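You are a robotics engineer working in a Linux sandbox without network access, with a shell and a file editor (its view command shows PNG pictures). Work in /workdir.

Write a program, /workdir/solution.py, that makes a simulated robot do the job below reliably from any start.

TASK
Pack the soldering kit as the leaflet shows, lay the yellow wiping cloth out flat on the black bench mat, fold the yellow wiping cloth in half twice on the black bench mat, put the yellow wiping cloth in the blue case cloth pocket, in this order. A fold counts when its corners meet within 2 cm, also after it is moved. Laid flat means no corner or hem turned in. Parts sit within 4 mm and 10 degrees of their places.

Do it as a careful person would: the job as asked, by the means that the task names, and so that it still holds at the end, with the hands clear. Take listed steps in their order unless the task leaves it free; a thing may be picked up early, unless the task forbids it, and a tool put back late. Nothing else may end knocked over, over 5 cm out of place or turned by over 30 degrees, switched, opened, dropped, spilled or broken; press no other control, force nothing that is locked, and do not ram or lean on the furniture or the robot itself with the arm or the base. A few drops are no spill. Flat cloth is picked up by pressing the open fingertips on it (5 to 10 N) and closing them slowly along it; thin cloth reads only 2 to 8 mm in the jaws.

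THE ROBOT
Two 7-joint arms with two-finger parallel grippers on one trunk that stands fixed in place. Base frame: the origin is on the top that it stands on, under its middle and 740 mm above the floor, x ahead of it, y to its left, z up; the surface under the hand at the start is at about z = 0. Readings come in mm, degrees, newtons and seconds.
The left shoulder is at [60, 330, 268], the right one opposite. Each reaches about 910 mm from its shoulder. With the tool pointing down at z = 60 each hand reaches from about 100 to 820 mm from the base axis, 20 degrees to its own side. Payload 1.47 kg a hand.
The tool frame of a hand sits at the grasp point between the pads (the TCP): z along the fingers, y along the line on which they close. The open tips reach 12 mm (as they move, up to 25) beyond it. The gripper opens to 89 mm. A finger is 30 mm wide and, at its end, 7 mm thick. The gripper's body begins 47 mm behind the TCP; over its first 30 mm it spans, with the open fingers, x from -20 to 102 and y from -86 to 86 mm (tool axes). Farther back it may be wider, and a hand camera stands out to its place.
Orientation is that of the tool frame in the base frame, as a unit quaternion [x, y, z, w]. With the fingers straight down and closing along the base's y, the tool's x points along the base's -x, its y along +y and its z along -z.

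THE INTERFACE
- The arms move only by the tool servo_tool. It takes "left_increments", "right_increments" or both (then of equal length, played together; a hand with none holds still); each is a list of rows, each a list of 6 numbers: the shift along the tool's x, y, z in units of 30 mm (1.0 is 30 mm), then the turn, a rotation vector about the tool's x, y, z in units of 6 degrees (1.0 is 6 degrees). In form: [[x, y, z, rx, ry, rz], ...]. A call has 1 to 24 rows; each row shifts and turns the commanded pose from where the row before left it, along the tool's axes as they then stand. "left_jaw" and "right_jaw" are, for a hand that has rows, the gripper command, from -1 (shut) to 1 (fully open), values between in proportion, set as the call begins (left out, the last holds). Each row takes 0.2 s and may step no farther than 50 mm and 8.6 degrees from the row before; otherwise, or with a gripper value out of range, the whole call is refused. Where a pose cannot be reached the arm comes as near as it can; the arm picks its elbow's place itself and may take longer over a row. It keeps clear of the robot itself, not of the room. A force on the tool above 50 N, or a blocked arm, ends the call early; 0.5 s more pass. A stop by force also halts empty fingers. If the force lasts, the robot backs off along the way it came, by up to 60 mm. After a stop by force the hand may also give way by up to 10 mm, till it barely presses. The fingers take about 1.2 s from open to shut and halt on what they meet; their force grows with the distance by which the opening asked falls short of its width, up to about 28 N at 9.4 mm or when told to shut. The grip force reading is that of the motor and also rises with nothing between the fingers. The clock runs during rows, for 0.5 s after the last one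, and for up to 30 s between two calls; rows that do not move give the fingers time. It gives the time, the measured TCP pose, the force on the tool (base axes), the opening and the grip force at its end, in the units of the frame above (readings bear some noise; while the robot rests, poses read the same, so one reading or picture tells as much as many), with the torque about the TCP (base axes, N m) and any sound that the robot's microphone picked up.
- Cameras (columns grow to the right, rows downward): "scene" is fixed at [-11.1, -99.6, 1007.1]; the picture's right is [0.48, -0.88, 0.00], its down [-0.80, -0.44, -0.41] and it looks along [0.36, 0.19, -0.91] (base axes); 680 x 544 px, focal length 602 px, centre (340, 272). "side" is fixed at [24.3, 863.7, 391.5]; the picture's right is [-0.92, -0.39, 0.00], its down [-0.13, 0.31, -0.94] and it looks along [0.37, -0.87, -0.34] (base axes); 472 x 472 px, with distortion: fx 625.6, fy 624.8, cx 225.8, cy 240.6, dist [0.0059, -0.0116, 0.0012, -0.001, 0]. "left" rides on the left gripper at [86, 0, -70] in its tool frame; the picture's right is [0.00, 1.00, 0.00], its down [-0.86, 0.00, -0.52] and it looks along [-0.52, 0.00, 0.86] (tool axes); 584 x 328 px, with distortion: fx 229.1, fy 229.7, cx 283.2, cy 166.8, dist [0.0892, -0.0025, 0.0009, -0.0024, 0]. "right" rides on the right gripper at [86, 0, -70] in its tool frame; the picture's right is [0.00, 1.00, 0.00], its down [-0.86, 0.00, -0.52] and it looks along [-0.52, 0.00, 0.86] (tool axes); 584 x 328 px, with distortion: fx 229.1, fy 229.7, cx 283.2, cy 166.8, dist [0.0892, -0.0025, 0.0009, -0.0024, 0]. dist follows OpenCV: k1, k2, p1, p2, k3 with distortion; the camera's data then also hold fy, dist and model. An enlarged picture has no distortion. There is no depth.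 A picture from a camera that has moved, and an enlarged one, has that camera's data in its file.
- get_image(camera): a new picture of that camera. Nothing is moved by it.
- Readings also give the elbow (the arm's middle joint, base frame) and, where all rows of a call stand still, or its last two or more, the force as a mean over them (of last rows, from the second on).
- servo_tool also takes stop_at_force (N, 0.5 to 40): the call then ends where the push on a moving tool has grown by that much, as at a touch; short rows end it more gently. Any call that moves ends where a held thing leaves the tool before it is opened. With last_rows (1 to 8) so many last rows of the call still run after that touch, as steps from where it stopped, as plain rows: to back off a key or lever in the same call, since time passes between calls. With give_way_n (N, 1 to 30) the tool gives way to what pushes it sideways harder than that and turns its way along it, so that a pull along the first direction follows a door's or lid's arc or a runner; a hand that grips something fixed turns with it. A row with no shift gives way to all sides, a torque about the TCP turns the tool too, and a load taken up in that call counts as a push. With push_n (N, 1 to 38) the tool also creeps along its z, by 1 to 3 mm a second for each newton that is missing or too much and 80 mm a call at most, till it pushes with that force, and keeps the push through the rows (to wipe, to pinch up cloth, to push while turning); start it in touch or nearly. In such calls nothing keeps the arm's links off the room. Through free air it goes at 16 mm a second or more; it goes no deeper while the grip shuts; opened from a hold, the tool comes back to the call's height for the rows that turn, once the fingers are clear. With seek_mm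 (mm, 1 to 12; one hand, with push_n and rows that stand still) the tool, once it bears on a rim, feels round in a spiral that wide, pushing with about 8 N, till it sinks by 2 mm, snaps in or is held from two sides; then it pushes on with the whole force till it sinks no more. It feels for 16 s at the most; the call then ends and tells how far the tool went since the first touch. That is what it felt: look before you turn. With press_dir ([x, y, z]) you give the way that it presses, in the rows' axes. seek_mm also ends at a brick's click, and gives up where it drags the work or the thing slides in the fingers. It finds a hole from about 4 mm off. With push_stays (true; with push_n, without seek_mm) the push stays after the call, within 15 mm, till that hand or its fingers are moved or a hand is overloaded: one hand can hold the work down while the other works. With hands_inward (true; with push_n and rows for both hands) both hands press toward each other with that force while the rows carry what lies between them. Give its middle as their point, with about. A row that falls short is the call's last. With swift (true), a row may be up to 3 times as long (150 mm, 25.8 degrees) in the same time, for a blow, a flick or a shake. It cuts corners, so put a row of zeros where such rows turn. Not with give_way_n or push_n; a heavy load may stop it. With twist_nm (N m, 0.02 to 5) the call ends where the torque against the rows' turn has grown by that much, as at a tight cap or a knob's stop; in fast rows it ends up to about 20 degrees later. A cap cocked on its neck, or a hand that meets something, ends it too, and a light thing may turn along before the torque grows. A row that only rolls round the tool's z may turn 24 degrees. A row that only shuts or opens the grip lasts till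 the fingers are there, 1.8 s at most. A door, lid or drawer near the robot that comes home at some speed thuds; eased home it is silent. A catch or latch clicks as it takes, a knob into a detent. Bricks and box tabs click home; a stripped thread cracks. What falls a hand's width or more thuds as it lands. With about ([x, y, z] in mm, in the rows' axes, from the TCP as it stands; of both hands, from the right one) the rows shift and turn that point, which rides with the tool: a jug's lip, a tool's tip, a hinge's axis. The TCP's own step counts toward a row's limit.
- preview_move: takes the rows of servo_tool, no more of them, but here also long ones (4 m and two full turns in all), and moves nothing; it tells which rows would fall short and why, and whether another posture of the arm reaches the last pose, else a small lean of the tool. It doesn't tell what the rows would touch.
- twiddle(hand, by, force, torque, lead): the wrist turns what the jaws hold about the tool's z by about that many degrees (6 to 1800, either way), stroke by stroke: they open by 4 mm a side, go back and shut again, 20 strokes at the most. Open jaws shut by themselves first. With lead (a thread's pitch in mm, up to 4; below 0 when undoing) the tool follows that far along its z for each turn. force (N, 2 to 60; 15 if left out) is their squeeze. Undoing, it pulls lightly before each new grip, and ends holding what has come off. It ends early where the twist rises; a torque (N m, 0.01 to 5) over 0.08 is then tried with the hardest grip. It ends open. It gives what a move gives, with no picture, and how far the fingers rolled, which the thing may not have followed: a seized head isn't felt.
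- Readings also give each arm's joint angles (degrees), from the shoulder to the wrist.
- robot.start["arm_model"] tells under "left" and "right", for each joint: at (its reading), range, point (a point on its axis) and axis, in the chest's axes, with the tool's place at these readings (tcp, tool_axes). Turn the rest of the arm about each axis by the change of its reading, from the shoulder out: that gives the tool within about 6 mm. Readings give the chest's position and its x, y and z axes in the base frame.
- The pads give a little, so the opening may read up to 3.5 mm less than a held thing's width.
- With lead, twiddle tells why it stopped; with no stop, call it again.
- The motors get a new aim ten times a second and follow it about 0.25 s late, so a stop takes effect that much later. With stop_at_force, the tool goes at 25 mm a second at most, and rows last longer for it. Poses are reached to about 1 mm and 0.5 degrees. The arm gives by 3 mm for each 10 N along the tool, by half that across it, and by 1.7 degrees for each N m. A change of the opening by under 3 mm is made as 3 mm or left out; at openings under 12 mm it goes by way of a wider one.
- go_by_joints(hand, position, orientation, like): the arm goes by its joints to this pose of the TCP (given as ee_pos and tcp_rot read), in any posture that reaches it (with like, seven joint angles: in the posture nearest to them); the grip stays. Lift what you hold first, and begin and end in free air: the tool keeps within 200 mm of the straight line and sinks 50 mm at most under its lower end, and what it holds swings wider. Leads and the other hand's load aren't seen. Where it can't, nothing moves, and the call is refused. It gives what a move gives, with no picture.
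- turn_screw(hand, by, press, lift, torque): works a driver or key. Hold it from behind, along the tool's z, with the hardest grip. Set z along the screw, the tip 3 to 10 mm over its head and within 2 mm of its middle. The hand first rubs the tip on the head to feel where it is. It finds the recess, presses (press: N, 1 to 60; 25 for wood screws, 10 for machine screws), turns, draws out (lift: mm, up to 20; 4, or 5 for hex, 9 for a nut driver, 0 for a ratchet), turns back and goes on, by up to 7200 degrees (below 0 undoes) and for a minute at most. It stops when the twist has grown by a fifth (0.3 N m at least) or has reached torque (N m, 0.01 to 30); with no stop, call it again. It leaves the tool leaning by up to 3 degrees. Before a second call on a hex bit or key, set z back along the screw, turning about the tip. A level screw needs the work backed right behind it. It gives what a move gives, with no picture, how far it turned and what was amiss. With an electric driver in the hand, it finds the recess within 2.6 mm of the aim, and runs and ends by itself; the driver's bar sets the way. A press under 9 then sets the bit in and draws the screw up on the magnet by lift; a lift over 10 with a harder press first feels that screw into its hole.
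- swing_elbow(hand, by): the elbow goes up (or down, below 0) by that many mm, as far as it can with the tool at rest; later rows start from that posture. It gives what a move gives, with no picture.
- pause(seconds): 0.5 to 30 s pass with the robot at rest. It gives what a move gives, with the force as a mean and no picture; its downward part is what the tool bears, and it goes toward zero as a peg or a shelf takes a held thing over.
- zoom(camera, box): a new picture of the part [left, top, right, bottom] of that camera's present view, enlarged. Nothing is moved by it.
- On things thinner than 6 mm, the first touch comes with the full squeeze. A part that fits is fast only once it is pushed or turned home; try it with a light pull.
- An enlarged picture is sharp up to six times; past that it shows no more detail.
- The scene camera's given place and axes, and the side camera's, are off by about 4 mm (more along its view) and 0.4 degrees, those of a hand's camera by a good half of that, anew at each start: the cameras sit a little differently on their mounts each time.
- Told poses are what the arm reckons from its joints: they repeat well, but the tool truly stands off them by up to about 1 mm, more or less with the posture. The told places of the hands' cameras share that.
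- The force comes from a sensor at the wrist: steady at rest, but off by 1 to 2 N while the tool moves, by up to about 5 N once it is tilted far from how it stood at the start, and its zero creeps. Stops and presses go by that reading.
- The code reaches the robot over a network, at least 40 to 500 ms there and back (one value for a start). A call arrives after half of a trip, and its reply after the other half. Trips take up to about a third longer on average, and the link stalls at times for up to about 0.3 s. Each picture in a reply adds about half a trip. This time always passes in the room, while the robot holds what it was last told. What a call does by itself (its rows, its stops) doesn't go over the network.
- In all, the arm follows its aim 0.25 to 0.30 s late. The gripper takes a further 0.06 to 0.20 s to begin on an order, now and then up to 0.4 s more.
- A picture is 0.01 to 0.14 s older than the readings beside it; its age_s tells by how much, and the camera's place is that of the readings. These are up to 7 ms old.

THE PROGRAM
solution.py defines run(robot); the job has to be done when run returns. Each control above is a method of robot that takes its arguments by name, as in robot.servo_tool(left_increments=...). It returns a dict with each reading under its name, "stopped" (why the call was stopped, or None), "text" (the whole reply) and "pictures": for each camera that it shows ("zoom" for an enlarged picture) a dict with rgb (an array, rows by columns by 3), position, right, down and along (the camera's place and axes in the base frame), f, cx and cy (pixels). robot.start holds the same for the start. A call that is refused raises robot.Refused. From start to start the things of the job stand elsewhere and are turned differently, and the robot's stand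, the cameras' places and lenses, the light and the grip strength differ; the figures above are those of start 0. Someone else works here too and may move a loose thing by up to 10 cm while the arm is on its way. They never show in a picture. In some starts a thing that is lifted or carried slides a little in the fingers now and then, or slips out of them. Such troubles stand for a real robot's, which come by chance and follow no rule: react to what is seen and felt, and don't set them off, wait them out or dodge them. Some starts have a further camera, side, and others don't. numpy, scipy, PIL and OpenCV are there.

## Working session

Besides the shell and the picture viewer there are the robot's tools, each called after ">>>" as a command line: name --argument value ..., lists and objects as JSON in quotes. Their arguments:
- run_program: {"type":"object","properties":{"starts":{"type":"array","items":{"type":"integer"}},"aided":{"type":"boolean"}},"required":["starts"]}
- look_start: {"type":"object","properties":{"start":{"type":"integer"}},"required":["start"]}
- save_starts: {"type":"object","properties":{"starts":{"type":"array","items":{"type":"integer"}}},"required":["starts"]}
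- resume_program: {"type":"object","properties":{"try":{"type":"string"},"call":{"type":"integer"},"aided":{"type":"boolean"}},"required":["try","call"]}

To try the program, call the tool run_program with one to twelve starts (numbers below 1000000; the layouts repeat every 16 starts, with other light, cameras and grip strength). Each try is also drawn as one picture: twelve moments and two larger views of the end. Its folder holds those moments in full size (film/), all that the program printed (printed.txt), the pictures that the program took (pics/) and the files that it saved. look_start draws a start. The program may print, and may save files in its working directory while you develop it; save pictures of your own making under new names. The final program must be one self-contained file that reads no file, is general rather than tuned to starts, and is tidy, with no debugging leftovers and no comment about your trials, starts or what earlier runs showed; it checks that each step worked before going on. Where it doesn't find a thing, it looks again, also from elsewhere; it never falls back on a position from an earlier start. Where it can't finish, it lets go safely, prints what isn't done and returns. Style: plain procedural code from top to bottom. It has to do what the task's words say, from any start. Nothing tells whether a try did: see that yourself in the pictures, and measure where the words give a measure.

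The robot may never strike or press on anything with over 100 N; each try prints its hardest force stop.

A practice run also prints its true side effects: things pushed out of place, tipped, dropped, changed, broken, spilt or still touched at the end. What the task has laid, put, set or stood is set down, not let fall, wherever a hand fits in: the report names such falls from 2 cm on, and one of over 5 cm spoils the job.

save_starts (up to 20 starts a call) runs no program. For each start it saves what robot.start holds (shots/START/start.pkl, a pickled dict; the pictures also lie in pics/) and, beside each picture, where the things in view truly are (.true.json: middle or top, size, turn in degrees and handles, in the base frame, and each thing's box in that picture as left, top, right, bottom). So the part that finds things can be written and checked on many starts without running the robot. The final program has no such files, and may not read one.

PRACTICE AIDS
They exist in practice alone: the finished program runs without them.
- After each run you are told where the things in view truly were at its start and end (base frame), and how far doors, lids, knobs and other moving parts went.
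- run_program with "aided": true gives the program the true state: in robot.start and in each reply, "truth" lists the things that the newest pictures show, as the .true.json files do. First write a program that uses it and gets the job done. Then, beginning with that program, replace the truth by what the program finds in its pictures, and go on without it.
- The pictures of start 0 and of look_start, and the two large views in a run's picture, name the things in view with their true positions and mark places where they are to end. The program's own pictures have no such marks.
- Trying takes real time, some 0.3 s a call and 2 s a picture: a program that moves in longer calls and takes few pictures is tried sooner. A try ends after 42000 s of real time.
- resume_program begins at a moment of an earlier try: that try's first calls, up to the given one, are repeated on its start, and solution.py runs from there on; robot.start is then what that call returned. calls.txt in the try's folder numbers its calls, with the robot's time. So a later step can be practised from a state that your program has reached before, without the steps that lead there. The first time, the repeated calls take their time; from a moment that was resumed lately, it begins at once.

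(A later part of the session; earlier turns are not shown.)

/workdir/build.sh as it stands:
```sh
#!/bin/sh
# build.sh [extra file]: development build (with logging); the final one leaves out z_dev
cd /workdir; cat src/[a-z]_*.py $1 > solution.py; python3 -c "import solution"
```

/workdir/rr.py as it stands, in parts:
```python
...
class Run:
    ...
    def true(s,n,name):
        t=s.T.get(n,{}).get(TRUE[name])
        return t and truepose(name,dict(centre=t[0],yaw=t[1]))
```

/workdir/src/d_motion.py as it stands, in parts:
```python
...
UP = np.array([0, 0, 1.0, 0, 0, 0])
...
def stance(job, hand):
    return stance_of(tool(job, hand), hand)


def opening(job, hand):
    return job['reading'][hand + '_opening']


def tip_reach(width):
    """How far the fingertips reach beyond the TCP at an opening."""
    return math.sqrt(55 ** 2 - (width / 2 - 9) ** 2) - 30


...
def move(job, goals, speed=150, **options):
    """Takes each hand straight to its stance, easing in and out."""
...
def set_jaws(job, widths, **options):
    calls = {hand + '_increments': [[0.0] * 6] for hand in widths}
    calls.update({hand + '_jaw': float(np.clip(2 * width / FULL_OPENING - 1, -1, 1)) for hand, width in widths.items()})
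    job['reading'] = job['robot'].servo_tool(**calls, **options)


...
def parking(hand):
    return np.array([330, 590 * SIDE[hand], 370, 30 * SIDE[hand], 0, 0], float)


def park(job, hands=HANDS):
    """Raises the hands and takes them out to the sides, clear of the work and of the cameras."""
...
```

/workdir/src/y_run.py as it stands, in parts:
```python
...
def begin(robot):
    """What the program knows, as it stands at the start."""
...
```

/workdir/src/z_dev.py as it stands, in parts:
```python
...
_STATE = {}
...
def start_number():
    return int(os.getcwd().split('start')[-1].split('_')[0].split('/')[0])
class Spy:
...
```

```bash
cd /workdir && ls runs && ls runs/009_start0 | head -30 && tail -5 runs/009_start0/calls.txt && cat runs/009_start0/printed.txt | head && python3 - <<'E'
import json,glob
for s in range(16):
    f=glob.glob(f'shots/{s}/pics/*scene*.true.json')[0]
    T=json.load(open(f))
    T=T if isinstance(T,list) else T.get('things',T)
    for t in T:
        if 'cloth' in t['name'] and 'pocket' not in t['name']: print(s,t)
E
```

```text
002_start12
003_start12
004_start0
005_start0
006_start0
007_start0
008_start0
008_start16
008_start32
009_start0
009_start1
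009_start11
009_start13
009_start15
009_start2
009_start3
009_start4
009_start5
009_start6
009_start7
009_start9
calls.txt
film
film.png
log.txt
mounts.pkl
pics
printed.txt
solution.py
spy.txt
truth.txt
265 393.1 s servo_tool
266 394.2 s servo_tool
267 396.5 s servo_tool
268 398.4 s servo_tool
269 403.8 s servo_tool
Not done: stuck
0 {'name': 'yellow wiping cloth', 'centre': [309.0, -221.0, 6.0], 'corners': [[168.0, -327.0, 1.0], [441.0, -354.0, 1.0], [446.0, -119.0, 4.0], [175.0, -148.0, 3.0]], 'top_z': 31.0, 'own_corners': [[175.0, -148.0, 3.0], [168.0, -327.0, 1.0], [441.0, -354.0, 1.0], [446.0, -119.0, 4.0]], 'lies_open': 0.64, 'box': [418, 299, 593, 505]}
1 {'name': 'yellow wiping cloth', 'centre': [303.0, -231.0, 9.0], 'corners': [[162.0, -336.0, 1.0], [435.0, -362.0, 1.0], [440.0, -127.0, 3.0], [169.0, -156.0, 3.0]], 'top_z': 35.0, 'own_corners': [[169.0, -156.0, 3.0], [162.0, -336.0, 1.0], [435.0, -362.0, 1.0], [440.0, -127.0, 3.0]], 'lies_open': 0.64, 'box': [434, 282, 603, 484]}
2 {'name': 'yellow wiping cloth', 'centre': [309.0, -221.0, 6.0], 'corners': [[168.0, -327.0, 1.0], [441.0, -354.0, 1.0], [446.0, -119.0, 4.0], [175.0, -148.0, 3.0]], 'top_z': 31.0, 'own_corners': [[175.0, -148.0, 3.0], [168.0, -327.0, 1.0], [441.0, -354.0, 1.0], [446.0, -119.0, 4.0]], 'lies_open': 0.64, 'box': [381, 354, 600, 544]}
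3 {'name': 'yellow wiping cloth', 'centre': [257.0, -123.0, 10.0], 'corners': [[124.0, -45.0, 1.0], [117.0, -227.0, 1.0], [390.0, -250.0, 1.0], [392.0, -16.0, 3.0]], 'top_z': 37.0, 'own_corners': [[124.0, -45.0, 1.0], [117.0, -227.0, 1.0], [390.0, -250.0, 1.0], [392.0, -16.0, 3.0]], 'lies_open': 0.64, 'box': [453, 243, 618, 428]}
4 {'name': 'yellow wiping cloth', 'centre': [309.0, -221.0, 6.0], 'corners': [[168.0, -327.0, 1.0], [441.0, -354.0, 1.0], [446.0, -119.0, 4.0], [175.0, -148.0, 3.0]], 'top_z': 31.0, 'own_corners': [[175.0, -148.0, 3.0], [168.0, -327.0, 1.0], [441.0, -354.0, 1.0], [446.0, -119.0, 4.0]], 'lies_open': 0.64, 'box': [431, 270, 600, 471]}
5 {'name': 'yellow wiping cloth', 'centre': [297.0, -385.0, 9.0], 'corners': [[154.0, -486.0, 1.0], [426.0, -516.0, 1.0], [434.0, -282.0, 3.0], [164.0, -305.0, 3.0]], 'top_z': 37.0, 'own_corners': [[164.0, -305.0, 3.0], [154.0, -486.0, 1.0], [426.0, -516.0, 1.0], [434.0, -282.0, 3.0]], 'lies_open': 0.64, 'box': [421, 119, 578, 287]}
6 {'name': 'yellow wiping cloth', 'centre': [309.0, -221.0, 6.0], 'corners': [[167.0, -327.0, 1.0], [441.0, -354.0, 1.0], [446.0, -120.0, 4.0], [175.0, -148.0, 3.0]], 'top_z': 31.0, 'own_corners': [[175.0, -148.0, 3.0], [167.0, -327.0, 1.0], [441.0, -354.0, 1.0], [446.0, -120.0, 4.0]], 'lies_open': 0.64, 'box': [422, 190, 567, 341]}
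7 {'name': 'yellow wiping cloth', 'centre': [321.0, -236.0, 10.0], 'corners': [[180.0, -338.0, 1.0], [453.0, -365.0, 1.0], [459.0, -132.0, 3.0], [188.0, -158.0, 3.0]], 'top_z': 37.0, 'own_corners': [[188.0, -158.0, 3.0], [180.0, -338.0, 1.0], [453.0, -365.0, 1.0], [459.0, -132.0, 3.0]], 'lies_open': 0.64, 'box': [423, 273, 608, 481]}
8 {'name': 'yellow wiping cloth', 'centre': [262.0, -131.0, 9.0], 'corners': [[128.0, -57.0, 1.0], [123.0, -239.0, 1.0], [396.0, -259.0, 1.0], [395.0, -24.0, 3.0]], 'top_z': 36.0, 'own_corners': [[128.0, -57.0, 1.0], [123.0, -239.0, 1.0], [396.0, -259.0, 1.0], [395.0, -24.0, 3.0]], 'lies_open': 0.63, 'box': [421, 202, 568, 356]}
9 {'name': 'yellow wiping cloth', 'centre': [309.0, -221.0, 6.0], 'corners': [[168.0, -327.0, 1.0], [441.0, -354.0, 1.0], [446.0, -119.0, 4.0], [175.0, -148.0, 3.0]], 'top_z': 31.0, 'own_corners': [[175.0, -148.0, 3.0], [168.0, -327.0, 1.0], [441.0, -354.0, 1.0], [446.0, -119.0, 4.0]], 'lies_open': 0.64, 'box': [454, 240, 604, 433]}
10 {'name': 'yellow wiping cloth', 'centre': [309.0, -221.0, 6.0], 'corners': [[168.0, -327.0, 1.0], [441.0, -354.0, 1.0], [446.0, -119.0, 4.0], [175.0, -148.0, 3.0]], 'top_z': 31.0, 'own_corners': [[175.0, -148.0, 3.0], [168.0, -327.0, 1.0], [441.0, -354.0, 1.0], [446.0, -119.0, 4.0]], 'lies_open': 0.64, 'box': [453, 160, 633, 344]}
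11 {'name': 'yellow wiping cloth', 'centre': [309.0, -421.0, 6.0], 'corners': [[167.0, -527.0, 1.0], [441.0, -554.0, 1.0], [446.0, -320.0, 4.0], [175.0, -348.0, 3.0]], 'top_z': 31.0, 'own_corners': [[175.0, -348.0, 3.0], [167.0, -527.0, 1.0], [441.0, -554.0, 1.0], [446.0, -320.0, 4.0]], 'lies_open': 0.64, 'box': [465, 163, 620, 323]}
12 {'name': 'yellow wiping cloth', 'centre': [309.0, -221.0, 6.0], 'corners': [[168.0, -327.0, 1.0], [441.0, -354.0, 1.0], [446.0, -119.0, 4.0], [175.0, -148.0, 3.0]], 'top_z': 31.0, 'own_corners': [[175.0, -148.0, 3.0], [168.0, -327.0, 1.0], [441.0, -354.0, 1.0], [446.0, -119.0, 4.0]], 'lies_open': 0.64, 'box': [450, 240, 597, 431]}
13 {'name': 'yellow wiping cloth', 'centre': [339.0, -221.0, 10.0], 'corners': [[196.0, -319.0, 1.0], [468.0, -352.0, 1.0], [479.0, -119.0, 3.0], [207.0, -139.0, 3.0]], 'top_z': 38.0, 'own_corners': [[207.0, -139.0, 3.0], [196.0, -319.0, 1.0], [468.0, -352.0, 1.0], [479.0, -119.0, 3.0]], 'lies_open': 0.64, 'box': [442, 131, 621, 308]}
14 {'name': 'yellow wiping cloth', 'centre': [335.0, -220.0, 10.0], 'corners': [[192.0, -320.0, 1.0], [464.0, -350.0, 1.0], [475.0, -121.0, 3.0], [215.0, -136.0, 16.0]], 'top_z': 38.0, 'own_corners': [[215.0, -136.0, 16.0], [192.0, -320.0, 1.0], [464.0, -350.0, 1.0], [475.0, -121.0, 3.0]], 'lies_open': 0.64, 'box': [397, 296, 602, 500]}
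15 {'name': 'yellow wiping cloth', 'centre': [309.0, -321.0, 6.0], 'corners': [[168.0, -427.0, 1.0], [441.0, -454.0, 1.0], [446.0, -219.0, 4.0], [175.0, -248.0, 3.0]], 'top_z': 31.0, 'own_corners': [[175.0, -248.0, 3.0], [168.0, -427.0, 1.0], [441.0, -454.0, 1.0], [446.0, -219.0, 4.0]], 'lies_open': 0.64, 'box': [442, 160, 627, 352]}
```

View /workdir/start0/pics/000_scene.png

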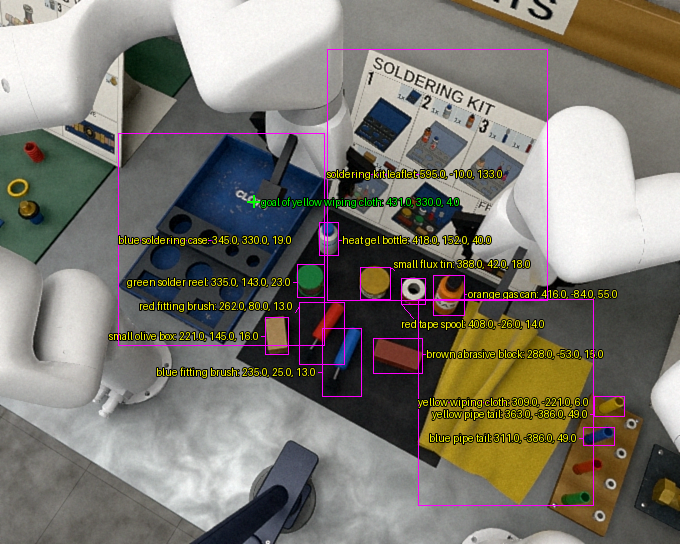

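```bash
cd /workdir && cat e1.py | head -40 && cat > e2.py <<'E'

def cloth_truth(reply):
    for t in reply.get('truth') or []:
        if t['name'] == 'yellow wiping cloth':
            return {k: v for k, v in t.items() if k not in ('box', 'name', 'corners')}

def shot(job, camera, label, box=None):
    r = job['robot'].get_image(camera=camera) if box is None else job['robot'].zoom(camera=camera, box=box)
    print(label, '#%d' % _STATE['n'], cloth_truth(r))

def run(robot):
    robot = Spy(robot)
    job = begin(robot)
    v = (start_number() // 16) % 8
    # yaw, width, offset from the corner (inward x, inward y), steps
    yaw, width, inx, iny, steps = [(-45, 30, 25, 25, 1), (-45, 45, 30, 30, 4), (0, 30, 20, 25, 1), (0, 50, 20, 15, 1),
                                   (-90, 40, 30, 15, 1), (-135, 40, 30, 30, 1), (0, 60, 25, 40, 5), (-135, 40, 10, 10, 3)][v]
    print('variant', yaw, width, inx, iny, steps)
    hand = 'right'
    move(job, {'left': parking('left')}, 220)
    place = np.array([441 - inx, -354 + iny + 2])
    set_jaws(job, {hand: width})
    low = np.r_[place, tip_reach(width) + 6, yaw, 0, 0]
    move(job, {hand: low + 120 * UP})
    move(job, {hand: low})
    shot(job, hand, 'before')
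    zero = [[0.0] * 6]
    job['reading'] = robot.servo_tool(right_increments=zero * 3, push_n=7)
    print('pressed', stance(job, hand), job['reading']['right_force'], opening(job, hand), job['reading']['time'])
    for w in np.linspace(width, 0, steps + 1)[1:]:
        job['reading'] = robot.servo_tool(right_increments=zero * (8 if steps == 1 else 2), push_n=7, right_jaw=float(2 * w / 89 - 1))
        print('closing', w, stance(job, hand), job['reading']['right_force'], opening(job, hand), job['reading']['right_grasp_force'], job['reading']['time'])
    shot(job, hand, 'pinched')
    here = stance(job, hand)
    print(move(job, {hand: here + [0, 0, 50, 0, 0, 0]}, 80), opening(job, hand))
    shot(job, hand, 'lifted')
    print(move(job, {hand: here + [20, -90, 15, 0, 0, 0]}, 80), opening(job, hand), job['reading']['right_force'])
    shot(job, hand, 'dragged')
    move(job, {hand: here + [20, -90, 3, 0, 0, 0]}, 80)
    set_jaws(job, {hand: width})
    move(job, {hand: here + [20, -90, 70, 0, 0, 0]}, 80)
    shot(job, hand, 'released')
    park(job)
    shot(job, 'scene', 'end')
E
./build.sh e2.py
```

```text
def run(robot):
    robot=Spy(robot); job=begin(robot)
    log('start', time.time()%10000, os.getcwd())
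    pickle.dump(robot.start['arm_model'],open('arm.pkl','wb'))
    park(job)
    log('parked')
    A=lambda *a: np.array(a,float)
    s=start_number()
    ways={0:[[A(388,42,200,0,0,0),A(388,42,40,0,0,0),A(388,42,170,0,0,0),A(253,400,170,0,0,0),A(253,400,40,0,0,0)],
             [A(388,42,200,0,0,0),A(388,42,40,0,0,0),A(388,42,170,0,0,0),A(253,326,170,0,0,0),A(253,326,40,0,0,0)],
             [A(388,42,200,0,0,0),A(388,42,40,0,0,0),A(388,42,170,0,0,0),A(253,257,170,0,0,0),A(253,257,40,0,0,0)]],
          16:[[A(388,42,200,0,12,0),A(388,42,40,0,12,0),A(388,42,170,0,12,0),A(253,400,170,0,12,0),A(253,400,40,0,12,0)],
             [A(388,42,200,0,0,0),A(388,42,40,0,0,0),A(388,42,170,0,0,0),A(320,330,170,0,0,0),A(253,400,170,0,0,0),A(253,400,40,0,0,0)],
             [A(253,400,200,0,0,0),A(253,400,40,0,0,0)]],
          32:[[A(288,-53,200,90,0,0),A(288,-53,40,90,0,0),A(288,-53,170,90,0,0),A(197,378,170,90,0,0),A(197,378,40,90,0,0)],
             [A(288,-53,200,90,0,0),A(288,-53,40,90,0,0),A(288,-53,170,90,0,0),A(197,275,170,90,0,0),A(197,275,40,90,0,0)],
             [A(288,-53,200,90,0,0),A(288,-53,40,90,0,0),A(288,-53,170,90,0,0),A(320,200,170,90,0,0),A(320,378,170,90,0,0),A(197,378,170,90,0,0),A(197,378,40,90,0,0)]]}
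    for w in ways.get(s,ways[0]): log(reachable(job,'left',w))
    robot.pause(seconds=10); log('paused')
    time.sleep(0)
    take(job,'scene'); log('pic', time.time()%10000)
```

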